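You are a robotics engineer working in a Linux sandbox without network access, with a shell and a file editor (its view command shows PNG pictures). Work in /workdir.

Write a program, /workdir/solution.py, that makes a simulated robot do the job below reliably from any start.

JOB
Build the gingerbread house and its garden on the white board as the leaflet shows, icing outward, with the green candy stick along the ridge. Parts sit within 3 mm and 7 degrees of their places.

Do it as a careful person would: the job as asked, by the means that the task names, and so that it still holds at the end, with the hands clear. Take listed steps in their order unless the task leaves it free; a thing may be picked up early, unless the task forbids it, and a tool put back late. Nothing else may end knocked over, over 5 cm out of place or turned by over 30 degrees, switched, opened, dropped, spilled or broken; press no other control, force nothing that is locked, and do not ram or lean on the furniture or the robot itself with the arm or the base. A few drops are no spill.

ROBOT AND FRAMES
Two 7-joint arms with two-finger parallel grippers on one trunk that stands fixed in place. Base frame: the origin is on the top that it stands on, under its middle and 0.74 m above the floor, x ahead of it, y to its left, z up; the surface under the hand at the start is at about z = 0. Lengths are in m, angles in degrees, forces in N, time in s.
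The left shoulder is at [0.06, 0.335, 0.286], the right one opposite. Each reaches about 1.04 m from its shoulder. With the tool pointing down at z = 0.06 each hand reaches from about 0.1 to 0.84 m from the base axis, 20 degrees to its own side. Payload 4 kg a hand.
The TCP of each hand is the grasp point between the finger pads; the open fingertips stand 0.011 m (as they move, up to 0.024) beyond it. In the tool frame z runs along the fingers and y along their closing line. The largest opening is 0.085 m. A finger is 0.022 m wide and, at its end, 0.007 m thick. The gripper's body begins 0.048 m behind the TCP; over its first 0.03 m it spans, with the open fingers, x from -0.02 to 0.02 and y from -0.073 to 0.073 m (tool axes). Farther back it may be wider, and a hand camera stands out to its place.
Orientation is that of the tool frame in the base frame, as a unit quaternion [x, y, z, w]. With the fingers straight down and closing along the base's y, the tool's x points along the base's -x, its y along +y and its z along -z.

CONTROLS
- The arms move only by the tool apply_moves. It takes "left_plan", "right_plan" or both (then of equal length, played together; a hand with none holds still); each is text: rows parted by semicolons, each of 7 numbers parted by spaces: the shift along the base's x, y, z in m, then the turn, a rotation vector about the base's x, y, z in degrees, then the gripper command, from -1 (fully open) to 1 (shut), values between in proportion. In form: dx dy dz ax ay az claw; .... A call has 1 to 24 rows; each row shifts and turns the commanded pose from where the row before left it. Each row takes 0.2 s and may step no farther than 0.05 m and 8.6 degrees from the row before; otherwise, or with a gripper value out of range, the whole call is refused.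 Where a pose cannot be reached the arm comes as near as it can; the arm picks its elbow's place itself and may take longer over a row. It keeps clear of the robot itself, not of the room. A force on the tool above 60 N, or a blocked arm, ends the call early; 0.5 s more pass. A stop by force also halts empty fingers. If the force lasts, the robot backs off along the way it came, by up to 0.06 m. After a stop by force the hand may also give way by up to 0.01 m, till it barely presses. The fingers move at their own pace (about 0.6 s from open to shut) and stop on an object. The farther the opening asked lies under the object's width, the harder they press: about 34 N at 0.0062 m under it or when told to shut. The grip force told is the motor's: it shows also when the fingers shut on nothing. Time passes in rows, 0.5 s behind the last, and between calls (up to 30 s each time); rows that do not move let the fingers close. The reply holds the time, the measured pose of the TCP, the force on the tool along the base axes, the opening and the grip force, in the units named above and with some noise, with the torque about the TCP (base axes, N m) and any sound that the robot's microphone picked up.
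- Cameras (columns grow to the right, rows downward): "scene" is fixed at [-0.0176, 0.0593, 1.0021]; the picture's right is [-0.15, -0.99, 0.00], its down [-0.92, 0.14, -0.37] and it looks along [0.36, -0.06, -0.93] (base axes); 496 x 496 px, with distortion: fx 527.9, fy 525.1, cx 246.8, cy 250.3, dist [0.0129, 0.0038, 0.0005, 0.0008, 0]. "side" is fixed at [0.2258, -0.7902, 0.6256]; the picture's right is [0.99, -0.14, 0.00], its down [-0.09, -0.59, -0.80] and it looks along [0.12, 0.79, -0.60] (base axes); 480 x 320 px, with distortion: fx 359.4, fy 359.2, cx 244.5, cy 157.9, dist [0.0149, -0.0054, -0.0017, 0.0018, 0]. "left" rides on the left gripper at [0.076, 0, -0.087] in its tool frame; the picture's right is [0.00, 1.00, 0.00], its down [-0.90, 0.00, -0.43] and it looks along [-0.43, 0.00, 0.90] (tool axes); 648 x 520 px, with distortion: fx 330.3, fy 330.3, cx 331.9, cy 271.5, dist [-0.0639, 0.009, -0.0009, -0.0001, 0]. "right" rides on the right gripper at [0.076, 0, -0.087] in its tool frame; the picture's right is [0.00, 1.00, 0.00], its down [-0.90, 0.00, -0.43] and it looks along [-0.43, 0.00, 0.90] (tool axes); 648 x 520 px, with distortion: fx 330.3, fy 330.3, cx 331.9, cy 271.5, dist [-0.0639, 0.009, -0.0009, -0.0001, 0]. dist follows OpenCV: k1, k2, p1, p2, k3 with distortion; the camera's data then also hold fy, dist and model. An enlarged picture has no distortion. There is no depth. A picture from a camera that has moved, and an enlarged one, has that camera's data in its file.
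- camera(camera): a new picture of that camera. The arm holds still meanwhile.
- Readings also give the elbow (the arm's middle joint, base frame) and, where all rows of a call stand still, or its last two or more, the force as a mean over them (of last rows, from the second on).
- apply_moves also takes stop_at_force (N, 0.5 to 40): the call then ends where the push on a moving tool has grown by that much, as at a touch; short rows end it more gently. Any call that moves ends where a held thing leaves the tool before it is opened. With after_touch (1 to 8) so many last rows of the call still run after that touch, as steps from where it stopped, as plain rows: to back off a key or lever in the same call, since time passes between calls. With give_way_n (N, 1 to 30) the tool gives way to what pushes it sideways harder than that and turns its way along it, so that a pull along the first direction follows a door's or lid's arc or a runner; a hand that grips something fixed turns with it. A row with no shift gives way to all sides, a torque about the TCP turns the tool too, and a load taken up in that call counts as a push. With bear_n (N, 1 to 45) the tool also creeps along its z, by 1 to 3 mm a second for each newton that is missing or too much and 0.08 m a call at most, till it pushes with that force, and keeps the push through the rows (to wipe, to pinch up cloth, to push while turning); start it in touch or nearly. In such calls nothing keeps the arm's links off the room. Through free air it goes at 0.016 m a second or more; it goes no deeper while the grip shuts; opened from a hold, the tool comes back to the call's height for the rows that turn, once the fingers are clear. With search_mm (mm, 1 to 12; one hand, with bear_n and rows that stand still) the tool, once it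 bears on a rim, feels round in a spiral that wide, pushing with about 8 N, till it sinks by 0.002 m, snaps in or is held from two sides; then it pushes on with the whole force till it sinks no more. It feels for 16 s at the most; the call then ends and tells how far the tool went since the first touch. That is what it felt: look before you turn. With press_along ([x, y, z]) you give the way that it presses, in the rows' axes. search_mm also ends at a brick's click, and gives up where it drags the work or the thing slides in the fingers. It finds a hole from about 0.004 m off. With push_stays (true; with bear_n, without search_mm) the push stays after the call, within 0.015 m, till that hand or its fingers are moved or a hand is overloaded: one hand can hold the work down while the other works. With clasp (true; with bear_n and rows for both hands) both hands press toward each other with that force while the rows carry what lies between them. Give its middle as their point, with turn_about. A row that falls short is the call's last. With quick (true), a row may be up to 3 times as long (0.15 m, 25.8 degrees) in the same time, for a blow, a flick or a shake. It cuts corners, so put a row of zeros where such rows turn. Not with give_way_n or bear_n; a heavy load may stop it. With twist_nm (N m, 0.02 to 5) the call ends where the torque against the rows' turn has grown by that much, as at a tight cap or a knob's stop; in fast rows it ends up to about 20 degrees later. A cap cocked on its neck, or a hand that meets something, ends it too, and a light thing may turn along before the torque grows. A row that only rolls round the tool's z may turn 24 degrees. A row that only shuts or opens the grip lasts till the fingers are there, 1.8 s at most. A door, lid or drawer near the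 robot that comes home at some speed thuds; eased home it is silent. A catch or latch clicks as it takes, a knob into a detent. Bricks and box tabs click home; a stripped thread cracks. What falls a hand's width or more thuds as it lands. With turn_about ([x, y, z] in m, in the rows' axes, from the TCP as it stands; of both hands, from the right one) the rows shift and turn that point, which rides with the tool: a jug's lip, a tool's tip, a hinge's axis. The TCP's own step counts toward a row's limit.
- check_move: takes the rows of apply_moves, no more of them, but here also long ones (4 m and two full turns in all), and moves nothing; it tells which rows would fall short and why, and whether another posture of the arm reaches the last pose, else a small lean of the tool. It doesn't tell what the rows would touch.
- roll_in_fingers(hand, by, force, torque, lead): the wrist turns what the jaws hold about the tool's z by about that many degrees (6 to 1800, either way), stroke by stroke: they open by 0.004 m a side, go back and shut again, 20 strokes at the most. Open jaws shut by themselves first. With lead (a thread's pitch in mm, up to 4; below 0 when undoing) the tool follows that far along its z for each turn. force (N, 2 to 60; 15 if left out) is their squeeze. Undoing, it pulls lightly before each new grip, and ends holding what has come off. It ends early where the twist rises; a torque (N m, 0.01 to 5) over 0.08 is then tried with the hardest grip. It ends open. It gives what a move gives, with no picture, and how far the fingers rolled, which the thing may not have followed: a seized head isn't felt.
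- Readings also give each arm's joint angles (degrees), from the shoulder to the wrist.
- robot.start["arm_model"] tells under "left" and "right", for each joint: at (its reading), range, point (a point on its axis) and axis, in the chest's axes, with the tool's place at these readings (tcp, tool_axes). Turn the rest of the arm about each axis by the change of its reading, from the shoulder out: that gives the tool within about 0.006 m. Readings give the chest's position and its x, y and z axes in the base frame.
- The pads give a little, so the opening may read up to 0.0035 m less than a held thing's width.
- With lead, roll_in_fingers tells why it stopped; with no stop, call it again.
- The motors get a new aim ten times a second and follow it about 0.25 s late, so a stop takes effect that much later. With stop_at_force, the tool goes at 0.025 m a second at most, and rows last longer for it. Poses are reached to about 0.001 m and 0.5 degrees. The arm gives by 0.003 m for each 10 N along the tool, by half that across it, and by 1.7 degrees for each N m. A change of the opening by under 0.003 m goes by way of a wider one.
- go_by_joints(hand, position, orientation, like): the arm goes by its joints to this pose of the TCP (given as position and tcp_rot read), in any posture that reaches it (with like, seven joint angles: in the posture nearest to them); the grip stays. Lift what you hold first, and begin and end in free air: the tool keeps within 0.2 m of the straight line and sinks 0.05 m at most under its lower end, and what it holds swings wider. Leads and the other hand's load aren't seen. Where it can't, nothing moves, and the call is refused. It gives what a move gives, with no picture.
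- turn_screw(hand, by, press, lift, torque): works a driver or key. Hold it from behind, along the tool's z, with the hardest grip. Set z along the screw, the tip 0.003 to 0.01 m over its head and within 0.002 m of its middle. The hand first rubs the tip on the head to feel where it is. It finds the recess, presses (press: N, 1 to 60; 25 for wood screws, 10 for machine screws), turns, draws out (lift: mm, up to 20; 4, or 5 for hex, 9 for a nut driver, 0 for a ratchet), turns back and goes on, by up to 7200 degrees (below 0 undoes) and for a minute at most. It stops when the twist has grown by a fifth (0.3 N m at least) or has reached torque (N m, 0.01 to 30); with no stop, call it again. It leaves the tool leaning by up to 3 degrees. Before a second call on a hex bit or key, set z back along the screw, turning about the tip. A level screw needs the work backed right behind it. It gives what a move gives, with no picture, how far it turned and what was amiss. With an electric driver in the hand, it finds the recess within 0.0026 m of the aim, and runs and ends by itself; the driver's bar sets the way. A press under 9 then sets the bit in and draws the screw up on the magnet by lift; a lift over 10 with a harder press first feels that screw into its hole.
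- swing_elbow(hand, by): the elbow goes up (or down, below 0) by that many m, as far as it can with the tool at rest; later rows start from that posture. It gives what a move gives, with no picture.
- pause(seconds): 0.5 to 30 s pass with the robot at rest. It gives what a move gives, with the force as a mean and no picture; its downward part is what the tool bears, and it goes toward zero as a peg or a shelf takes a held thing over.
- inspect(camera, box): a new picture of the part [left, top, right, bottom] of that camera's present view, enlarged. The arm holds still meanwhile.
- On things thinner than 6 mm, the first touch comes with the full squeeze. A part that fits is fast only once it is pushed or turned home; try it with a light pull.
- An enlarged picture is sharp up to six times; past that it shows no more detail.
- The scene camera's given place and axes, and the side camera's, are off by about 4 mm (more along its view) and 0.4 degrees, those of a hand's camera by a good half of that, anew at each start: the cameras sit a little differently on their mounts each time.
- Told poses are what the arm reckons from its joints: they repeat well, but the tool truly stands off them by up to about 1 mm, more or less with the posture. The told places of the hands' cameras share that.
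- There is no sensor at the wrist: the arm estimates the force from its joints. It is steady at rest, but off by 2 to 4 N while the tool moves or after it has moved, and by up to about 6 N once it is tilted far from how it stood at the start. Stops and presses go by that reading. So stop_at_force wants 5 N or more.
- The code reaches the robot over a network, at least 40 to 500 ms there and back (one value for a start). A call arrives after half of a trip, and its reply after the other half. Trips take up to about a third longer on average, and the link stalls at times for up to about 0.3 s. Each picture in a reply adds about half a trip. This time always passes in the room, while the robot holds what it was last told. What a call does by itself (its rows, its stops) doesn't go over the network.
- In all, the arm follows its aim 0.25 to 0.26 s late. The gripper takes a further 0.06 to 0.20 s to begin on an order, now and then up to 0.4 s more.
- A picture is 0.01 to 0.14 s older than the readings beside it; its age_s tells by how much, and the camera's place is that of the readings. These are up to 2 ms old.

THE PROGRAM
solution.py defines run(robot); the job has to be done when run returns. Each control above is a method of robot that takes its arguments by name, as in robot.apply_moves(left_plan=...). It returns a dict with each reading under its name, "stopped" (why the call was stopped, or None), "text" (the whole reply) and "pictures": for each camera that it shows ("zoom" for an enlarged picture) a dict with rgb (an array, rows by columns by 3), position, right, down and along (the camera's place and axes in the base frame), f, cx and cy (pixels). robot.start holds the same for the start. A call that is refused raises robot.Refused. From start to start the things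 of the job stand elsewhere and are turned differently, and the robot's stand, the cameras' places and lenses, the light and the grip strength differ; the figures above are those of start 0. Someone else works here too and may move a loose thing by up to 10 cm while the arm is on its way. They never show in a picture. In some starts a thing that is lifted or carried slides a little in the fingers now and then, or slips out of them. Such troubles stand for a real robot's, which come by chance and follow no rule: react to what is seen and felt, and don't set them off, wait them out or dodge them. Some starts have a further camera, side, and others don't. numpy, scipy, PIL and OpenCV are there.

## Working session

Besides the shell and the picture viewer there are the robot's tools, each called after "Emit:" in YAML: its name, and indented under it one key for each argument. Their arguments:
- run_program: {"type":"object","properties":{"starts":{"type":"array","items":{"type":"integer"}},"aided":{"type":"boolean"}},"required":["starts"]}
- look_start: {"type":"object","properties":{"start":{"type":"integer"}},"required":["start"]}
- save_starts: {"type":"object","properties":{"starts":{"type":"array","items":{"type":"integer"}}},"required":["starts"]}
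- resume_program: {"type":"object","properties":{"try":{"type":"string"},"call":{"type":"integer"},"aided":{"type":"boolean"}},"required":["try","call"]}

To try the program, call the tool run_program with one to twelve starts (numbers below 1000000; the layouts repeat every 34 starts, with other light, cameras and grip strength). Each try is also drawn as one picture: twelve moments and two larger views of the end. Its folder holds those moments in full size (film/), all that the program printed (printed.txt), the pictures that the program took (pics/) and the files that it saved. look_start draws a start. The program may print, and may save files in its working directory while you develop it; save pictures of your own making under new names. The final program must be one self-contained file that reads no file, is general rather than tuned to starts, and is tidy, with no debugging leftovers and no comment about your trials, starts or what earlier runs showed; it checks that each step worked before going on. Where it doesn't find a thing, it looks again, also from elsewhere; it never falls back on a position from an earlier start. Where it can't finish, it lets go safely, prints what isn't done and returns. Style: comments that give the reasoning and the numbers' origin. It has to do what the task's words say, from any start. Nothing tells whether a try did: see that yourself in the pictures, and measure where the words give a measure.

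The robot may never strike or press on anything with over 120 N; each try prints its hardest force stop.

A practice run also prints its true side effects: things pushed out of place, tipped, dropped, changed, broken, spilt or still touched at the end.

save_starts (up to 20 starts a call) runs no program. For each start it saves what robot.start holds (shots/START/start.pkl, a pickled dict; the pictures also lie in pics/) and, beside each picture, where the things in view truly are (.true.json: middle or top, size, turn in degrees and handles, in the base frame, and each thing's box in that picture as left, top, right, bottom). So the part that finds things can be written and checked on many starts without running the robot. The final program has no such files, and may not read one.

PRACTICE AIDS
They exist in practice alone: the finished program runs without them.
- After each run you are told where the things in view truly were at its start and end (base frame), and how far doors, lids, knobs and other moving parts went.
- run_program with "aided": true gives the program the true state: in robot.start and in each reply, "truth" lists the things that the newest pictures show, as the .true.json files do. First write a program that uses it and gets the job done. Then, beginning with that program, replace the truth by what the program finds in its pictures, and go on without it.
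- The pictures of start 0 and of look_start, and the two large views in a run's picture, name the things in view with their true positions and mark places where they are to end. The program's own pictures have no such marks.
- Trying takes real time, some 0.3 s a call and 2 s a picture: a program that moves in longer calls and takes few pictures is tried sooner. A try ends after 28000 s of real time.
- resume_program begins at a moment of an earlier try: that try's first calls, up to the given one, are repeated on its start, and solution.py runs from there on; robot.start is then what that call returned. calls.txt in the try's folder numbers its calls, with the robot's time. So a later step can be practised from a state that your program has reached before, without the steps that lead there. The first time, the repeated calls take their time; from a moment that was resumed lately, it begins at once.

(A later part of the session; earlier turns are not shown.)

```bash
cd /workdir; ls runs | tail -20; grep -h "EXP" runs/027_start*/out.txt | head -100
```

```text
023_start101
023_start102
023_start103
023_start104
023_start105
023_start106
023_start107
027_start100
027_start102
027_start103
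027_start104
027_start105
027_start106
027_start209
027_start213
027_start219
027_start220
027_start223
027_start245
999_start0
  52    98 f12 EXP left door gable 6.20:6.7/3.6 6.20:6.7/2.9 6.20:6.7/2.9 6.20:6.7/2.7 6.00:6.7/2.5 6.00:6.7/3.4 6.00:6.7/3.2 6.00:6.7/3.0 5.85:6.1/24.2
  91   145 f13 EXP left window gable 6.20:6.7/2.4 6.20:6.7/3.2 6.20:6.7/4.2 6.20:7.0/0.0 6.00:6.7/1.1 6.00:6.7/2.9 6.00:6.7/4.0 6.00:6.7/4.2 5.85:6.7/4.3 5.85:6.7/4.3 5.85:6.7/4.0 5.85:6.7/3.7 5.70:6.7/4.5 5.70:6.7/4.3 5.70:6.7/4.0 5.70:6.7/4.5
 134   201 f14 EXP right door 6.20:6.7/3.3 6.20:6.7/3.3 6.20:6.7/3.6 6.20:6.7/3.9 6.00:6.7/3.8 6.00:6.7/3.7 6.00:6.7/3.5 6.00:6.7/3.7 5.85:6.7/3.7 5.85:6.7/3.7 5.85:6.7/4.1 5.85:6.7/3.3 5.70:6.7/4.1 5.70:6.7/3.8 5.70:6.7/3.6 5.70:6.7/3.9
 173   244 f15 EXP right fence 6.20:6.7/3.6 6.20:7.0/0.1 6.20:6.7/0.7 6.20:6.7/2.6 6.00:6.7/3.8 6.00:6.7/3.8 6.00:6.7/4.2 6.00:6.7/3.8 5.85:6.7/4.4 5.85:6.7/4.2 5.85:6.7/4.0 5.85:6.7/4.0 5.70:6.7/3.9 5.70:6.7/4.3 5.70:6.7/3.9 5.70:6.7/4.1
  56   114 f12 EXP left wall 6.20:6.7/3.3 6.20:7.0/0.0 6.20:6.7/1.8 6.20:6.7/4.1 6.00:6.7/5.7 6.00:6.7/1.1 6.00:6.7/2.7 6.00:6.7/5.2 5.85:6.7/5.9 5.85:5.6/35.3
  96   168 f13 EXP left door gable 6.20:6.7/3.8 6.20:6.7/5.0 6.20:6.7/4.4 6.20:6.7/5.0 6.00:6.7/4.0 6.00:6.7/4.7 6.00:6.7/3.8 6.00:6.7/4.6 5.85:6.7/5.8 5.85:6.7/5.4 5.85:6.7/6.0 5.85:6.7/5.6 5.70:6.7/5.3 5.70:6.7/5.3 5.70:6.7/5.2 5.70:6.7/5.2
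 139   227 f14 EXP right door 6.20:6.7/0.6 6.20:6.7/3.2 6.20:6.7/5.2 6.20:6.7/5.8 6.00:6.7/5.7 6.00:6.7/6.7 6.00:6.7/6.1 6.00:6.7/6.6 5.85:6.7/5.8 5.85:6.7/6.1 5.85:6.7/6.1 5.85:6.7/6.8 5.70:6.7/6.3 5.70:6.7/6.2 5.70:6.7/6.5 5.70:6.7/6.0
 169   264 f15 EXP right fence 6.20:7.0/0.3 6.20:6.7/2.1 6.20:6.7/4.0 6.20:6.7/0.0 6.00:6.7/2.8 6.00:6.7/4.1 6.00:6.7/6.2 6.00:6.7/0.3 5.85:6.7/2.8 5.85:6.7/5.0 5.85:6.7/6.4 5.85:5.2/34.6
  60   110 f12 EXP left wall 6.20:6.6/2.1 6.20:6.6/3.9 6.20:7.0/0.4 6.20:6.6/2.5 6.00:6.6/3.7 6.00:6.6/4.9 6.00:7.0/0.2 6.00:6.6/2.4 5.85:6.6/4.4 5.85:6.6/5.1 5.85:6.6/5.2 5.85:5.5/30.1
 100   158 f13 EXP left door gable 6.20:6.6/3.8 6.20:6.6/4.1 6.20:6.6/4.3 6.20:6.6/4.1 6.00:6.6/3.9 6.00:6.6/4.0 6.00:6.6/3.9 6.00:6.6/4.0 5.85:6.6/4.2 5.85:6.6/3.8 5.85:6.6/4.1 5.85:6.6/4.2 5.70:6.6/4.4 5.70:6.6/4.3 5.70:6.6/3.1 5.70:6.6/4.8
 143   216 f14 EXP right tabbed tree 6.20:6.6/4.6 6.20:6.6/5.0 6.20:6.6/4.9 6.20:6.6/5.0 6.00:6.6/5.0 6.00:6.6/4.8 6.00:6.6/4.9 6.00:6.6/5.2 5.85:6.6/4.9 5.85:6.6/5.1 5.85:6.6/5.0 5.85:6.6/4.9 5.70:6.6/5.0 5.70:6.6/5.0 5.70:6.6/5.4 5.70:6.6/4.5
 182   261 f15 EXP right pointed tree 6.20:6.6/4.9 6.20:6.6/5.0 6.20:6.6/4.7 6.20:6.6/5.3 6.00:6.6/4.6 6.00:6.6/4.9 6.00:6.6/4.7 6.00:6.6/5.6 5.85:6.6/4.7 5.85:6.6/5.5 5.85:6.6/5.1 5.85:6.6/3.9 5.70:6.6/4.8 5.70:6.6/4.4 5.70:6.6/4.9 5.70:6.6/4.6
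  58   120 f17 EXP left door gable 6.20:6.7/4.7 6.20:6.7/2.9 6.20:6.7/3.1 6.20:6.7/2.9 6.00:6.7/3.0 6.00:6.7/3.7 6.00:6.7/3.3 6.00:6.7/3.5 5.85:6.1/25.6
  97   174 f18 EXP left window gable 6.20:6.7/2.0 6.20:6.7/3.2 6.20:6.7/3.7 6.20:7.1/0.1 6.00:6.7/1.6 6.00:6.7/2.9 6.00:6.7/4.0 6.00:6.7/3.9 5.85:6.7/4.6 5.85:6.7/4.8 5.85:6.7/4.3 5.85:6.7/4.4 5.70:6.7/4.0 5.70:6.7/5.2 5.70:6.7/4.3 5.70:6.7/4.5
 140   240 f19 EXP right door 6.20:6.7/2.3 6.20:6.7/3.4 6.20:6.7/3.8 6.20:6.7/4.3 6.00:6.7/3.8 6.00:6.7/3.7 6.00:6.7/3.7 6.00:6.7/4.4 5.85:6.7/4.0 5.85:6.7/4.8 5.85:6.7/3.9 5.85:6.7/3.5 5.70:6.7/4.2 5.70:6.7/3.7 5.70:6.7/4.1 5.70:6.7/3.4
 179   293 f20 EXP right fence 6.20:6.7/4.0 6.20:7.1/0.1 6.20:6.7/1.6 6.20:6.7/2.7 6.00:6.7/3.8 6.00:6.7/4.3 6.00:6.7/4.9 6.00:6.7/4.3 5.85:6.7/4.6 5.85:6.7/4.1 5.85:6.7/4.6 5.85:6.7/4.9 5.70:6.7/4.7 5.70:6.7/4.3 5.70:6.7/4.6 5.70:6.7/4.5
  56   127 f22 EXP left wall 6.20:7.3/0.0 6.20:6.8/1.2 6.20:6.8/3.3 6.20:6.5/26.4
  88   167 f23 EXP left door gable 6.20:6.8/2.9 6.20:6.8/3.0 6.20:6.8/3.0 6.20:6.8/3.4 6.00:6.8/3.1 6.00:6.8/3.8 6.00:6.8/3.1 6.00:6.8/3.3 5.85:6.8/3.5 5.85:6.8/2.8 5.85:6.8/3.6 5.85:6.8/3.3 5.70:6.0/29.6
 132   232 f24 EXP right door 6.20:6.8/1.9 6.20:6.8/2.9 6.20:6.8/4.2 6.20:6.8/5.0 6.00:6.8/4.9 6.00:6.8/4.5 6.00:6.8/4.6 6.00:6.8/4.7 5.85:6.8/5.0 5.85:6.8/4.9 5.85:6.8/4.7 5.85:6.8/4.6 5.70:6.8/4.5 5.70:6.8/4.8 5.70:6.8/4.5 5.70:6.8/5.2
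 171   280 f25 EXP right fence 6.20:6.8/4.5 6.20:7.3/0.1 6.20:6.8/1.9 6.20:6.8/3.3 6.00:6.8/5.1 6.00:6.8/0.2 6.00:6.8/2.2 6.00:6.8/4.0 5.85:6.8/4.8 5.85:6.8/5.1 5.85:6.8/5.1 5.85:6.8/5.3 5.70:6.8/5.8 5.70:6.8/5.6 5.70:6.8/5.5 5.70:6.8/5.6
  49   102 f12 EXP left wall 6.20:6.8/1.6 6.20:6.8/4.2 6.20:7.2/0.6 6.20:6.8/2.3 6.00:6.8/3.8 6.00:6.8/5.1 6.00:6.1/29.2
  73   132 f13 EXP left door gable 6.20:6.8/3.4 6.20:6.8/3.7 6.20:6.8/3.7 6.20:6.8/4.0 6.00:6.8/4.0 6.00:6.8/4.3 6.00:6.8/4.1 6.00:6.8/3.6 5.85:5.8/31.2
 117   195 f14 EXP right tabbed tree 6.20:7.2/0.1 6.20:6.8/1.8 6.20:6.8/2.6 6.20:6.8/5.0 6.00:6.8/5.0 6.00:6.8/4.6 6.00:6.8/5.2 6.00:6.8/5.2 5.85:6.8/4.9 5.85:6.8/5.0 5.85:6.8/5.0 5.85:6.8/5.5 5.70:6.8/4.7 5.70:6.8/4.8 5.70:6.8/5.4 5.70:6.8/4.9
 156   242 f15 EXP right pointed tree 6.20:6.8/5.0 6.20:6.8/5.5 6.20:6.8/5.0 6.20:6.8/4.8 6.00:6.8/5.3 6.00:6.8/4.8 6.00:6.8/5.1 6.00:6.8/4.8 5.85:6.8/5.2 5.85:6.8/4.7 5.85:6.8/4.9 5.85:6.8/5.1 5.70:6.8/4.7 5.70:6.8/5.2 5.70:6.8/4.9 5.70:6.8/5.2
  39    87 f11 EXP left wall 6.20:6.8/3.6 6.20:6.8/5.1 6.20:5.6/33.6
  79   144 f12 EXP left door gable 6.20:6.8/4.2 6.20:6.8/4.4 6.20:6.8/4.2 6.20:6.8/4.8 6.00:6.8/3.9 6.00:6.8/4.1 6.00:6.8/4.6 6.00:6.8/4.2 5.85:6.8/4.1 5.85:6.8/4.3 5.85:6.8/4.1 5.85:6.8/3.3 5.70:6.8/4.7 5.70:6.8/4.4 5.70:6.8/3.9 5.70:6.8/4.6
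 110   190 f13 EXP right fence 6.20:6.8/2.0 6.20:6.8/3.8 6.20:7.1/0.0 6.20:6.8/2.3 6.00:6.8/4.0 6.00:6.8/5.8 6.00:7.1/0.6 6.00:6.8/2.4 5.85:6.8/4.5 5.85:6.8/5.0 5.85:5.6/33.4
 149   241 f14 EXP right tabbed tree 6.20:6.8/3.8 6.20:6.8/5.1 6.20:6.8/5.3 6.20:6.8/5.6 6.00:6.8/5.6 6.00:6.8/5.9 6.00:6.8/6.1 6.00:6.8/5.7 5.85:6.8/6.2 5.85:6.8/5.7 5.85:6.8/5.9 5.85:6.8/5.8 5.70:6.8/5.9 5.70:6.8/5.4 5.70:6.8/5.2 5.70:6.8/6.1
  60   121 f12 EXP left door gable 6.20:6.9/1.2 6.20:6.9/2.0 6.20:6.9/1.9 6.20:6.9/2.2 6.00:6.9/1.9 6.00:6.9/2.4 6.00:6.9/1.9 6.00:7.1/2.2 5.85:6.9/1.4 5.85:6.9/2.3 5.85:6.9/1.9 5.85:6.9/2.5 5.70:6.4/18.9
  99   175 f13 EXP left window gable 6.20:7.1/0.4 6.20:6.9/1.8 6.20:6.9/2.2 6.20:6.9/3.0 6.00:6.9/3.1 6.00:6.9/2.8 6.00:6.9/2.7 6.00:6.9/3.2 5.85:6.9/3.1 5.85:6.9/2.7 5.85:6.9/3.0 5.85:6.9/2.8 5.70:6.9/2.9 5.70:6.9/2.8 5.70:6.9/2.4 5.70:6.9/3.1
 143   246 f14 EXP right door 6.20:6.9/2.2 6.20:6.9/2.6 6.20:6.9/3.0 6.20:6.9/3.1 6.00:7.1/3.0 6.00:6.9/2.5 6.00:6.9/2.4 6.00:6.9/2.2 5.85:6.9/2.6 5.85:6.9/2.9 5.85:6.9/2.1 5.85:6.9/2.7 5.70:6.9/2.8 5.70:6.9/2.7 5.70:6.9/2.3 5.70:6.9/2.2
 182   299 f15 EXP right fence 6.20:6.9/2.5 6.20:6.9/2.1 6.20:6.9/2.7 6.20:6.9/2.8 6.00:6.9/3.2 6.00:6.9/3.0 6.00:6.9/2.7 6.00:6.9/2.8 5.85:6.9/2.7 5.85:6.9/2.7 5.85:6.9/2.8 5.85:6.9/2.5 5.70:6.9/2.6 5.70:6.9/2.9 5.70:6.9/3.3 5.70:6.9/2.6
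  64   118 f12 EXP left door gable 6.20:6.8/1.7 6.20:6.8/2.9 6.20:6.8/2.7 6.20:6.8/2.3 6.00:6.8/2.6 6.00:6.8/2.4 6.00:6.8/2.7 6.00:6.8/2.6 5.85:6.8/2.6 5.85:6.8/3.1 5.85:6.8/2.8 5.85:6.8/2.2 5.70:6.1/22.9
 103   162 f13 EXP left window gable 6.20:6.8/1.7 6.20:6.8/3.3 6.20:6.8/3.5 6.20:6.8/3.7 6.00:6.8/3.4 6.00:6.8/3.9 6.00:6.8/3.3 6.00:6.8/3.7 5.85:6.8/3.7 5.85:6.8/3.4 5.85:6.8/3.9 5.85:6.8/4.0 5.70:6.8/3.7 5.70:6.8/4.2 5.70:6.8/4.2 5.70:6.8/4.4
 146   220 f14 EXP right tabbed tree 6.20:6.8/1.6 6.20:6.8/2.6 6.20:6.8/3.7 6.20:6.8/3.5 6.00:6.8/3.2 6.00:6.8/3.0 6.00:6.8/3.9 6.00:6.8/3.6 5.85:6.8/3.4 5.85:6.8/3.1 5.85:6.8/3.4 5.85:6.8/2.9 5.70:6.8/3.5 5.70:6.8/3.4 5.70:6.8/3.0 5.70:6.8/3.5
 186   269 f15 EXP right pointed tree 6.20:6.8/3.3 6.20:6.8/3.5 6.20:6.8/2.8 6.20:6.8/3.4 6.00:6.8/3.5 6.00:6.8/3.4 6.00:6.8/3.1 6.00:6.8/3.4 5.85:6.8/3.1 5.85:6.8/3.9 5.85:6.8/3.5 5.85:6.8/3.3 5.70:6.8/3.2 5.70:6.8/3.1 5.70:6.8/2.8 5.70:6.8/3.7
  89   183 f37 EXP left tabbed tree 6.20:6.8/3.5 6.20:6.8/3.2 6.20:6.8/3.3 6.20:6.8/3.1 6.00:6.8/3.0 6.00:6.8/2.8 6.00:6.8/2.9 6.00:6.8/3.7 5.85:6.8/2.7 5.85:6.8/3.0 5.85:6.8/3.0 5.85:6.8/2.7 5.70:6.8/2.9 5.70:6.8/2.6 5.70:6.8/3.2 5.70:6.8/3.2
 129   240 f38 EXP left pointed tree 6.20:6.8/2.8 6.20:6.8/3.1 6.20:6.8/3.1 6.20:6.8/2.8 6.00:6.8/2.9 6.00:6.8/2.2 6.00:6.8/3.0 6.00:6.8/3.1 5.85:6.8/3.4 5.85:6.8/3.0 5.85:6.8/2.6 5.85:6.8/2.6 5.70:6.8/3.0 5.70:6.8/2.3 5.70:6.8/3.0 5.70:6.8/2.9
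 173   312 f39 EXP right window gable 6.20:6.8/3.0 6.20:6.8/3.0 6.20:6.8/3.2 6.20:6.8/3.3 6.00:6.8/3.1 6.00:6.8/2.8 6.00:6.8/3.2 6.00:6.8/3.3 5.85:6.8/3.2 5.85:6.8/3.4 5.85:6.8/3.9 5.85:6.8/3.5 5.70:6.8/3.3 5.70:6.8/3.2 5.70:6.8/3.2 5.70:6.8/3.8
 212   366 f40 EXP right door gable 6.20:6.8/4.4 6.20:6.8/2.8 6.20:6.8/2.3 6.20:6.8/2.3 6.00:6.8/1.9 6.00:6.8/2.6 6.00:6.8/1.7 6.00:6.8/2.6 5.85:6.8/2.0 5.85:6.8/2.2 5.85:6.8/2.5 5.85:6.8/2.1 5.70:6.8/2.1 5.70:6.8/2.3 5.70:6.8/1.9 5.70:6.8/2.2
  52   100 f12 EXP left door gable 6.20:6.9/2.3 6.20:6.9/2.0 6.20:6.9/2.4 6.20:6.9/1.9 6.00:6.9/1.8 6.00:6.9/2.5 6.00:6.9/1.5 6.00:6.9/2.4 5.85:6.3/18.8
  92   152 f13 EXP left window gable 6.20:6.9/0.5 6.20:6.9/1.8 6.20:6.9/2.3 6.20:6.9/2.6 6.00:6.9/2.4 6.00:6.9/2.8 6.00:6.9/2.8 6.00:6.9/2.4 5.85:6.9/2.8 5.85:6.9/2.8 5.85:6.9/2.5 5.85:6.9/3.4 5.70:6.9/2.7 5.70:6.9/2.3 5.70:6.9/3.1 5.70:6.9/3.1
 135   211 f14 EXP right tabbed tree 6.20:6.9/0.8 6.20:6.9/1.9 6.20:6.9/1.4 6.20:6.9/2.0 6.00:6.9/2.3 6.00:6.9/1.7 6.00:6.9/2.6 6.00:6.9/2.6 5.85:6.9/2.2 5.85:6.9/2.8 5.85:6.9/2.4 5.85:6.9/2.2 5.70:6.9/2.6 5.70:6.9/2.2 5.70:6.9/2.3 5.70:6.9/2.8
 171   252 f15 EXP right pointed tree 6.20:6.9/3.0 6.20:6.9/2.5 6.20:6.9/2.1 6.20:6.9/2.2 6.00:6.9/2.2 6.00:6.9/2.2 6.00:6.9/2.1 6.00:6.9/2.3 5.85:6.9/2.7 5.85:6.9/2.1 5.85:6.9/2.0 5.85:6.9/3.0 5.70:6.9/2.7 5.70:6.9/2.5 5.70:6.3/18.2
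  92   187 f37 EXP left roof 6.20:6.9/3.3 6.20:6.9/4.0 6.20:7.1/0.0 6.20:6.9/1.4 6.00:6.9/3.5 6.00:6.9/4.8 6.00:6.9/4.9 6.00:6.9/5.2 5.85:6.9/5.4 5.85:6.9/5.3 5.85:6.9/5.5 5.85:6.9/4.8 5.70:6.9/5.7 5.70:6.9/5.5 5.70:6.9/5.6 5.70:6.9/5.9
 131   238 f38 EXP left roof 6.20:7.1/0.3 6.20:6.9/2.2 6.20:6.9/3.2 6.20:6.9/4.3 6.00:6.9/4.8 6.00:6.9/5.1 6.00:6.9/5.4 6.00:6.9/5.0 5.85:6.9/5.0 5.85:6.9/6.1 5.85:6.9/5.2 5.85:6.9/5.3 5.70:6.9/5.7 5.70:6.9/5.5 5.70:6.9/5.5 5.70:6.9/5.1
 158   281 f39 EXP right wall 6.20:6.9/1.0 6.20:6.9/3.2 6.20:6.9/5.0 6.20:6.9/0.0 6.00:6.9/2.3 6.00:6.9/3.4 6.00:6.9/4.8 6.00:6.0/29.5
 197   332 f40 EXP right door gable 6.20:6.9/3.9 6.20:6.9/3.9 6.20:6.9/3.4 6.20:6.9/3.6 6.00:6.9/3.9 6.00:6.9/3.6 6.00:6.9/3.7 6.00:6.9/2.8 5.85:6.9/3.9 5.85:6.9/3.9 5.85:6.9/3.2 5.85:6.9/3.9 5.70:6.9/3.4 5.70:6.9/3.2 5.70:6.9/3.5 5.70:6.9/3.2
```

```bash
cd /workdir; wc -l src/*.py hooks.py; cat build.sh; cat src/i_hands.py
```

```text
    91 src/a_math.py
   213 src/b_shapes.py
    82 src/c_kin.py
   244 src/d_vision.py
   104 src/e_room.py
   107 src/f_search.py
   150 src/g_kit.py
   429 src/h_plan.py
   194 src/i_hands.py
   212 src/j_survey.py
   279 src/k_job.py
    79 hooks.py
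  2184 total
#!/bin/bash
cd /workdir
python - "$@" <<'P'
import glob,sys
s='\n\n'.join(open(f).read() for f in sorted(glob.glob('src/*.py')))
if 'final' not in sys.argv: s+=open('hooks.py').read()
open('solution.py','w').write(s); compile(s,'s','exec'); print(len(s.splitlines()),'lines')
P
# ---------------------------------------------------------------- moving and looking

FINE = (2.5, 1.2, 0.7, 0.5)  # the rounds of a fit that starts within some 3 mm
COARSE = (8, 3, 1.5, 0.8, 0.5)  # and of one that starts within 15 mm


class Hands:
    """The robot's controls, with the room's model kept up to date."""

    def __init__(self, robot):
        self.robot, self.room = robot, Room(robot.start)
        self.scene, self.scene_error = None, np.eye(4)

    def call(self, control, **arguments):
        reply = getattr(self.robot, control)(**arguments)
        for arm in self.room.arms:
            if arm.name + "_position" in reply:
                arm.read(reply)
        for arm in self.room.arms:
            if arm.load and arm.width < arm.held_width - (0.4 if arm.grip < 1.5 else 2.5):
                arm.load.lose()
                arm.load = None
                raise Failed("it slipped out of the fingers")
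        return reply

    @staticmethod
    def plan(arm, poses):
        rows = [np.r_[step(a, b) * (0.001, 0.001, 0.001, 1, 1, 1), arm.claw] for a, b in zip(poses, poses[1:])]
        return {arm.name + "_plan": ";".join(" ".join(f"{value:.5f}" for value in row) for row in rows)}

    def play(self, arm, poses, **options):
        """Goes through the poses, a row each; tells why it stopped, if it did."""
        for k in range(0, len(poses) - 1, 24):
            stopped = self.call("apply_moves", **self.plan(arm, poses[k:k + 25]), **options)["stopped"]
            if stopped:
                return stopped
        return None

    def slide(self, arm, *targets, pace=20.0, **options):
        """Goes in straight lines, pace mm a row. Steps count from the measured pose, so errors don't add up."""
        poses = [arm.T]
        for target in targets:
            start, (distance, angle) = poses[-1], apart(poses[-1], target)
            count = int(max(distance / pace, angle / 5)) + 1
            poses += [moved(start, step(start, target) * (k + 1) / count) for k in range(count)]
        return self.play(arm, poses, **options)

    def fingers(self, arm, opening):
        arm.claw = 1 - 2 * opening / 85
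        self.play(arm, [arm.T, arm.T])

    def grip(self, arm, width):
        """Closes on a thing this wide, lightly: gingerbread keeps a dent from about 12 N on.

        The fingers press with 3 to 5 N for each mm that they are sent under the thing's width. Sent under
        5.5 mm they may come with the full squeeze, which only the lollipop's paper stick has to bear.
        """
        asked = max(width - 3, 5.6) if width > 6 else 0
        self.fingers(arm, asked)
        if arm.grip < 6 and asked > 5.6 and arm.width > asked + 0.3:
            self.fingers(arm, width + 4)
            self.fingers(arm, max(asked - 1.5, 5.6))
        print(" grip", width, round(arm.width, 1), arm.grip)
        return width - 3.5 < arm.width < width + 2 and arm.grip > 2

    def back_off(self, arm):
        """Draws the open fingers straight back, slowly while they are beside the part."""
        self.slide(arm, arm.T @ shift(z=-10), arm.T @ shift(z=-BACK), pace=12)

    def reaches(self, arm, poses):
        """Asks the robot whether it can follow these poses from where it is."""
        chosen = [poses[k] for k in np.unique(np.linspace(0, len(poses) - 1, 25).round().astype(int))]
        try:
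            return not self.call("check_move", **self.plan(arm, chosen)).get(f"{arm.name} hand would fall short")
        except self.robot.Refused:
            return False

    def by_joints(self, arm, goal):
        """In pieces of at most 50 degrees, so that the tool stays near the way that was found free."""
        for q in np.linspace(arm.q, goal, int(np.abs(goal - arm.q).max() / 50) + 2)[1:]:
            T = arm.chain.forward(q)[0][0]
            try:
                reply = self.call("go_by_joints", hand=arm.name, position=(T[:3, 3] / 1000).tolist(),
                                  orientation=Rotation.from_matrix(T[:3, :3]).as_quat().tolist(), like=q.tolist())
            except self.robot.Refused as refusal:
                raise NoWay(f"the {arm.name} arm refused its way: {refusal}")
            if reply["stopped"]:
                raise Failed(f"the {arm.name} arm was stopped: {reply['stopped']}")

    def travel(self, arm, goal, opening=None):
        """Takes the arm to a posture on a free way. The other one is parked first, unless it holds something."""
        other = self.room.other(arm)
        if goal is not arm.parked and not other.load:
            self.park(other)
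        if opening and opening < arm.width - 2:
            self.fingers(arm, opening)
        way = self.room.route(arm, arm.q, goal, arm.width, arm.load, self.room.furniture() + other.boxes(other.q))

        # Rows are much faster than go_by_joints. Each leg starts and ends slowly, so no corner is cut.
        postures = [arm.q]
        for a, b in zip(way, way[1:]):
            tools = arm.chain.forward(np.linspace(a, b, 21))[0]
            distance, angle = 20 * np.max([apart(*pair) for pair in zip(tools, tools[1:])], 0)
            count = int(1.3 * max(distance / 48, angle / 8.2)) + 2
            part = np.arange(1, count + 1) / count
            postures += list(a + (part - 0.28 * np.sin(2 * np.pi * part) / (2 * np.pi))[:, None] * (b - a))
        poses = list(arm.chain.forward(np.array(postures))[0])
        if self.reaches(arm, poses):
            stopped = self.play(arm, poses)
            if stopped:
                raise Failed(f"the {arm.name} arm was stopped: {stopped}")
        else:
            for q in way[1:]:
                self.by_joints(arm, q)
        if not near(arm.T, poses[-1], 8, 3):
            raise Failed(f"the {arm.name} arm fell short")
        if opening and opening > arm.width + 1:
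            self.fingers(arm, opening)

    def park(self, arm):
        if not near(arm.T, arm.chain.forward(arm.parked)[0][0], 20, 10):
            self.travel(arm, arm.parked)

    def look(self, source, box=None):
        """A picture from an arm's camera or from a named one; enlarged, if a box is given."""
        name = source if isinstance(source, str) else source.name
        reply = self.call("camera", camera=name) if box is None else self.call("inspect", camera=name, box=box)
        view = View(reply["pictures"][name if box is None else "zoom"], source)
        if view.arm:
            source.follow(view.T)
            view.T, view.tool, view.width = view.T @ source.mount_error, source.T, source.width
        elif name == "scene":
            view.T = self.scene_error @ view.T
            self.scene = self.scene if box else view
        return view

    def closer(self, view, centre, radius):
        """An enlarged picture of a ball of this radius, by the camera that took the plain view."""
        seen = apply(inv(view.T), centre)
        half = np.minimum(view.f * radius / seen[2] * view.size / view.size[1], view.size / 2)
        middle = np.clip(view.pixels(seen), half, view.size - half)
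        return self.look(view.source, [int(value) for value in np.r_[middle - half, middle + half]])

    def visit(self, arms, points, distance, tilts=(0, 15, 30), **wishes):
        """A picture of the points from the camera of one of these arms."""
        options = [(cost, arm, q) for arm in arms
                   for cost, q in self.room.viewpoints(arm, points, distance, tilts, **wishes)[:3]]
        for _, arm, q in sorted(options, key=lambda option: option[0]):
            try:
                self.travel(arm, q)
                return self.look(arm)
            except NoWay as trouble:
                print(trouble)
        raise NoWay("no arm finds a place to look from")

    def fit(self, views, loose, widths, shaky=(), sigma=()):
        """Fits things to the views and leaves them where they fit best.

        loose lists a thing, a frame on its base, and how far it may shift along and turn about that
        frame's axes (sigmas). The shaky views share an error of their pose, of about sigma; that is fitted
        too, by the finger pads in them.
        """
        things, known = [thing for thing, _, _ in loose], self.room.known()
        tracked = things + [t for t in known if t.base in things and t not in things]
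        rest = [t for t in known if t not in tracked]
        before = [thing.local for thing in things]
        grippers = [[(shape(v.width), v.tool) for shape in (finger_pads, finger_bodies)] if v.arm else [] for v in views]
        for view, bodies in zip(views, grippers):
            bodies += [(gripper_shape(arm.width), arm.T) for arm in self.room.arms if arm.load and arm is not view.arm]

        def scene(x, k):
            for i, (thing, frame, _) in enumerate(loose):
                thing.local = frame @ small(x[6 * i:6 * i + 6]) @ inv(frame) @ before[i]
            seen = inv(views[k].T @ small(x[-6:]) if views[k] in shaky else views[k].T)
            bodies = [(t.shape, t.T) for t in tracked] + grippers[k] + [(t.shape, t.T) for t in rest]
            return [(shape, seen @ T) for shape, T in bodies] + [(self.room.backdrop, seen)]

        sigmas = np.maximum(np.concatenate([s for _, _, s in loose] + [sigma]), 1e-3)
        fit = Fit(views, scene, len(tracked) + bool(shaky), sigmas, widths)
        scene(fit.x, 0)
        fit.of = {thing: fit.support(k) for k, thing in enumerate(tracked)}
        for view in shaky:
            view.T = view.T @ small(fit.x[-6:])
        return fit

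    def refit(self, views, loose, least, widths=FINE, **options):
        """Fits one thing and tells how well the pictures support it. Under least, it is left as it was."""
        thing, before = loose[0], loose[0].local
        share, length = self.fit(views, [loose], widths, **options).of[thing]
        support = share * min(length / 25, 1)  # a few stray millimetres of edge prove nothing
        print("  refit", thing.kind, round(share, 2), round(length), step(before, thing.local).round(1))
        if support < least:
            thing.local = before
        return support
```

```bash
cd /workdir; cat src/k_job.py
```

```text
# ---------------------------------------------------------------- the job

class Job(Survey):

    def take(self, part, stop):
        """Grips the part where it stands or lies, or in the other hand, and frees it."""
        arm, grasp, holder = stop.arm, stop.grasp, part.base if part.base in self.room.arms else None
        if not holder:
            part.put(stop.T, part.base)
        self.travel(arm, stop.before, grasp.opening(True))
        view = self.look(arm)
        if part.base and not holder:
            self.locate(part.base, view)
        seated = part.seat and part.base and (part.kind in LYING or any(near(part.local, T, 1.5, 3) for T in part.seat.poses))
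        if self.refit([view], slotted(part) if seated else adrift(part, 2, 1), 0.55, FINE if seated else COARSE) < 0.55:
            if not holder:
                part.lose()
            raise Failed("it isn't where it was")
        target = part.T @ grasp.T
        if not near(arm.T @ shift(z=BACK), target, 12, 12):
            raise Failed("it lies differently than it seemed from afar")
        stopped = (self.slide(arm, target @ shift(z=8 - BACK), target @ shift(z=-6), pace=5, stop_at_force=10)
                   or self.slide(arm, target, pace=3, stop_at_force=10))
        print(" at", step(arm.T, target).round(1))
        if stopped or not near(arm.T, target, 3, 2.5):
            self.back_off(arm)
            raise Failed(f"the fingers didn't get there: {stopped}")
        if not self.grip(arm, grasp.width):
            closed = arm.width
            self.fingers(arm, grasp.opening(True))
            self.back_off(arm)
            raise Failed(f"the fingers closed to {closed:.1f} mm")

        # The pads square the part and centre it.
        out, error = self.room.way_out(part.seat), step(inv(grasp.T), inv(arm.T) @ part.T)
        part.local, part.base, part.seat = moved(inv(grasp.T), error * (1, 0, 1, 0, 1, 0)), arm, None
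        arm.load, arm.held_width, part.done = part, arm.width, False
        if holder:
            holder.load, part.slid = None, True
            self.fingers(holder, holder.held_width + 8)
            self.back_off(holder)
        elif self.slide(arm, shift(*out) @ arm.T, pace=5, stop_at_force=20):
            arm.load = None
            part.lose()
            self.fingers(arm, grasp.opening(False))
            self.back_off(arm)
            raise Failed("it doesn't come free")

    def still_held(self, arm, view, allowed):
        """Whether the hand's own camera shows the part in the fingers as expected, within allowed mm.

        It sees a plate edge on, or from above; that tells of a slide, but doesn't measure it. Candy it sees
        well enough to correct its pose.
        """
        part, before, candy = arm.load, arm.load.local, arm.load.kind in LYING
        support = self.refit([view], gripped(part, 1, 2.5 if candy else 1), 0)
        pads = shift(z=15)
        distance, angle = apart(pads, part.local @ inv(before) @ pads)
        part.slid = support < 0.8 or distance > allowed + candy or angle > (10 if candy else 1.3 * allowed)
        print(" held", round(support, 2), round(distance, 1), round(angle, 1), part.slid)
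        if part.slid or not candy:
            part.local = before
        return not part.slid

    def measure_load(self, arm):
        """Holds the part up to the scene camera, which measures it from the side against a finger."""
        part, before = arm.load, arm.load.local
        for q in self.room.showings(arm, self.scene)[:30:10]:
            self.travel(arm, q)
            own = self.look(arm)
            side = self.closer(self.scene, apply(part.T, part.shape.middle), part.shape.radius + 35)
            side.arm, side.tool, side.width = arm, arm.T, arm.width
            fingers = self.fit([side], [], COARSE, [side], (5, 5, 3, 0.05, 0.05, 0.2)).support()
            print("  fingers", np.round(fingers, 2))
            for _ in range(2):
                self.refit([side, own], gripped(part, 5, 8), 0, COARSE[:3])
            if fingers[0] > 0.6 and self.refit([side, own], gripped(part, 1, 1), 0, FINE, shaky=[side],
                                               sigma=(1, 1, 2, 0, 0, 0.2)) > 0.75:
                part.slid = False
                print(" measured", step(before @ shift(*part.shape.middle), part.local @ shift(*part.shape.middle)).round(1))
                return
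            part.local = before
        raise Failed("it can't be made out in the fingers")

    def insert(self, part, stop):
        """Lines the part up over its seat and lowers it home. Tells how many mm the hand had left to go."""
        arm, seat, frame = stop.arm, stop.seat, self.room.frame(stop.seat)
        way, home = frame[:3, :3] @ seat.way, frame @ stop.place @ inv(part.local)

        def over(height):
            return shift(*-(height + seat.drop) * way) @ home

        fingers = Solids(gripper_boxes(arm.width + 4))
        if (fingers.gaps(over(0) @ fingers.T, Solids(self.room.furniture()))[0] < -1.5
                or not near(arm.T, over(seat.depth + HOVER), 25, 25)):
            raise Failed("it has shifted too far in the fingers")
        # The arm stops within 1 mm of its aim; each of these steps takes out what the last one left.
        for height in (9, 5.5, 2):
            stopped = self.slide(arm, over(seat.depth + height), pace=3, stop_at_force=7)
            if stopped or not near(arm.T, over(seat.depth + height), 3, 2.5):
                print("  early stop", height, stopped)
                break
        else:
            print("  line", step(arm.T, over(seat.depth + height)).round(1))
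            self.slide(arm, over(-1), pace=2.5 if seat.depth < 30 else 4, stop_at_force=7)
        print(" in", round(step(arm.T, over(0))[:3] @ way, 1), step(arm.T, over(0)).round(1))
        return step(arm.T, over(0))[:3] @ way

    def leave(self, part, stop):
        arm, seat, base = stop.arm, stop.seat, self.room.things.get(stop.seat.base)
        self.travel(arm, stop.before)
        view = self.look(arm)
        if base:
            self.locate(base, view)
        if not self.still_held(arm, view, 1.6):
            raise Failed("it has slid in the fingers")
        left = self.insert(part, stop)
        # The grip is so light that a part which meets a rim slides in the fingers rather than stops the hand.
        home = left < 3 and self.still_held(arm, self.look(arm), 3.5)
        # Halfway down a cross slot it can't fall any more, and mostly drops home once it is let go.
        if not home and not (seat.depth > 50 and left < 35):
            out, part.slid = self.room.way_out(seat), True
            self.slide(arm, shift(*out - left * unit(out)) @ arm.T, pace=5)
            raise Failed("it didn't go in")
        arm.load, part.local, part.base, part.seat, part.slid = None, stop.place, base, seat, False
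        self.fingers(arm, stop.grasp.opening(False))
        self.back_off(arm)
        self.verify(part, self.look(arm), home)

    def verify(self, part, view, went_home):
        """Makes sure that a part which was let go sits in its seat; from further sides, while that isn't clear."""
        place, base, middle = part.local, part.base, shift(*part.shape.middle)
        views = [self.align(view, base) if base else view]

        def sits():
            """The job allows 3 mm and 7 degrees. Sideways the seat holds the part; there, more is an error of sight."""
            error = step(place @ middle, part.local @ middle)
            free = place[:3, 2] if part.kind == "stick" else part.seat.way
            print(" verify", len(views), error.round(1))
            return abs(error[:3] @ free) < 2.4 and np.linalg.norm(error[:3]) < 3.8 and np.linalg.norm(error[3:]) < 6

        if not (base and went_home and self.refit(views, slotted(part), 0.8) > 0.8 and sits()):
            for _ in range(2):
                part.local, normal, last = place, part.T[:3, 0 if part.kind == "stick" else 1], views[-1].T[:3, 2]
                view = self.visit(self.room.arms, outline_points(part), 210, OBLIQUE + (0, 15, 30), without=[part],
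                                  liking=lambda sight: (0.5 + 0.5 * np.abs(sight @ normal)) * (1 - (sight @ last).clip(0) ** 4))
                views.append(self.align(view, base) if base else view)
                tries = []
                for height in (0, 10, 30):
                    part.local = shift(*-part.seat.way * height) @ place
                    tries.append((self.refit(views, adrift(part, 3, 4), 0, COARSE if tries else FINE), part.local))
                    if tries[-1][0] > 0.9:
                        break
                support, part.local = max(tries, key=lambda item: item[0])
                if support > 0.8:
                    break
            if support < 0.6:
                part.local = place
                part.lose()
                raise Failed("it isn't where it was let go")
        if sits():
            part.done = any(part.seat in seats for seats in STEPS)
            if part.kind not in LYING:
                part.local = place

    def install(self, seat, parts):
        """Fills the seat with one of the parts. After any trouble, it plans anew from what is then known."""
        room, surprised = self.room, False
        parts = [part for part in parts if not part.done]
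        for _ in range(10):
            stop = None
            try:
                for arm in room.arms:
                    if arm.load and arm.load.slid:
                        self.measure_load(arm)
                if surprised or all(part.lost for part in parts):
                    self.look_over()
                if all(part.lost for part in parts):
                    self.find(parts[0])
                cost, part, stops = room.choose([part for part in parts if not part.lost], seat)
                print("plan", seat.name, round(cost, 1), [(s.task, s.arm.name, s.seat and s.seat.name) for s in stops][1:],
                      stops[0].grasp.width, stops[0].grasp.T[:3, 2].round(2), apply(stops[0].grasp.T, vec(0, 0, 24)).round())
                parts, surprised = [part], False
                for stop in stops:
                    if stop.task == "take":
                        self.take(part, stop)
                    elif stop.task == "offer":
                        self.travel(stop.arm, stop.before)
                    elif stop.task == "leave":
                        self.leave(part, stop)
                        break
                if part.done:
                    return True
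            except Failed as trouble:
                print(f"!! {seat.name}: {trouble}")
                if "can't be found" in str(trouble) or "no arm can" in str(trouble) and surprised:
                    return False
                surprised = not parts[0].slid
                if stop and surprised and not parts[0].lost:
                    room.setbacks.append((stop.arm, stop.T @ stop.grasp.T))
        return False

    def review(self):
        """Looks at the whole board from two sides; later steps could have disturbed what was built before."""
        board, parts = self.room.things["board"], [part for part in self.room.parts if part.done]
        points, seen = np.array([apply(p.T, p.shape.middle) for p in parts]), {}
        for side in (1, -1):
            best = board.T[:3, :3] @ unit(vec(0.5 * side, 0.6, -1))
            view = self.visit(self.room.arms, points, 280, (-15, 0, 15, 30, 45, 60), without=parts,
                              liking=lambda sight: (sight @ best).clip(0) ** 3)
            self.locate(board, view)
            fit = self.fit([view], [standing(board, 0.5)], FINE[2:])
            for part in parts:
                share, length = fit.of[part]
                if length > 30 and share >= seen.get(part, (0, None))[0]:
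                    seen[part] = share, view
            print("review", [(p.kind[:6], round(fit.of[p][0], 2), round(fit.of[p][1])) for p in parts])
        for part, (share, view) in seen.items():
            if share < 0.5:
                part.done = False
                self.verify(part, view, True)

    def put_down(self, arm):
        """Leaves what the arm holds where it is safe: in an opening of a rack, or just over a free spot of the table."""
        room, part = self.room, arm.load
        held = [Grasp(inv(part.local), arm.held_width, 0)]
        seats = [seat for seat in room.spare_seats(part) if seat.base not in ("board", None)]
        for spot in room.free_spots(part):
            poses = [T @ pose(part.T[:3, :3], (0, 0, 0)) @ shift(*-part.shape.middle) for T in spun(spot, 8)]
            seats += [Seat("the table", part.kind, [shift(z=-apply(T, part.shape.corners)[:, 2].min()) @ T for T in poses],
                           0, drop=drop, base=None) for drop in (2, 15)]
        for seat in seats:
            for _, (stop,) in sorted(room.placings(part, seat, seat.poses, held), key=lambda plan: plan[0])[:2]:
                try:
                    self.leave(part, stop)
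                except Failed as trouble:
                    print(f"putting the {part.kind} down: {trouble}")
                if not arm.load:
                    return

    def open_seats(self):
        filled = [part.seat for part in self.room.parts if part.done]
        return [left for seats in STEPS for left in [[seat for seat in seats if seat not in filled]] if left]

    def build(self):
        """Takes the leaflet's steps in their order; a step that fails ends the job, since later ones rest on it."""
        for _ in range(2):
            for seats in self.open_seats():
                for seat, parts in self.room.order(seats):
                    if not self.install(seat, parts):
                        return
            try:
                self.review()
            except Failed as trouble:
                print(f"checking the house: {trouble}")
            if not self.open_seats():
                return

    def clear(self):
        """Empties the hands and takes them away."""
        for arm in sorted(self.room.arms, key=lambda arm: arm.T[2, 3]):
            try:
                if arm.load:
                    self.put_down(arm)
                self.park(arm)
            except Failed as trouble:
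                print(f"clearing the {arm.name} hand: {trouble}")


def run(robot):
    job = Job(robot)
    try:
        job.survey()
        job.build()
    except Failed as trouble:
        print(f"stopped: {trouble}")
    job.clear()
    left = [seat.name for seats in job.open_seats() for seat in seats]
    print("not done: " + ", ".join(left) if left else "the house and its garden are built")
```

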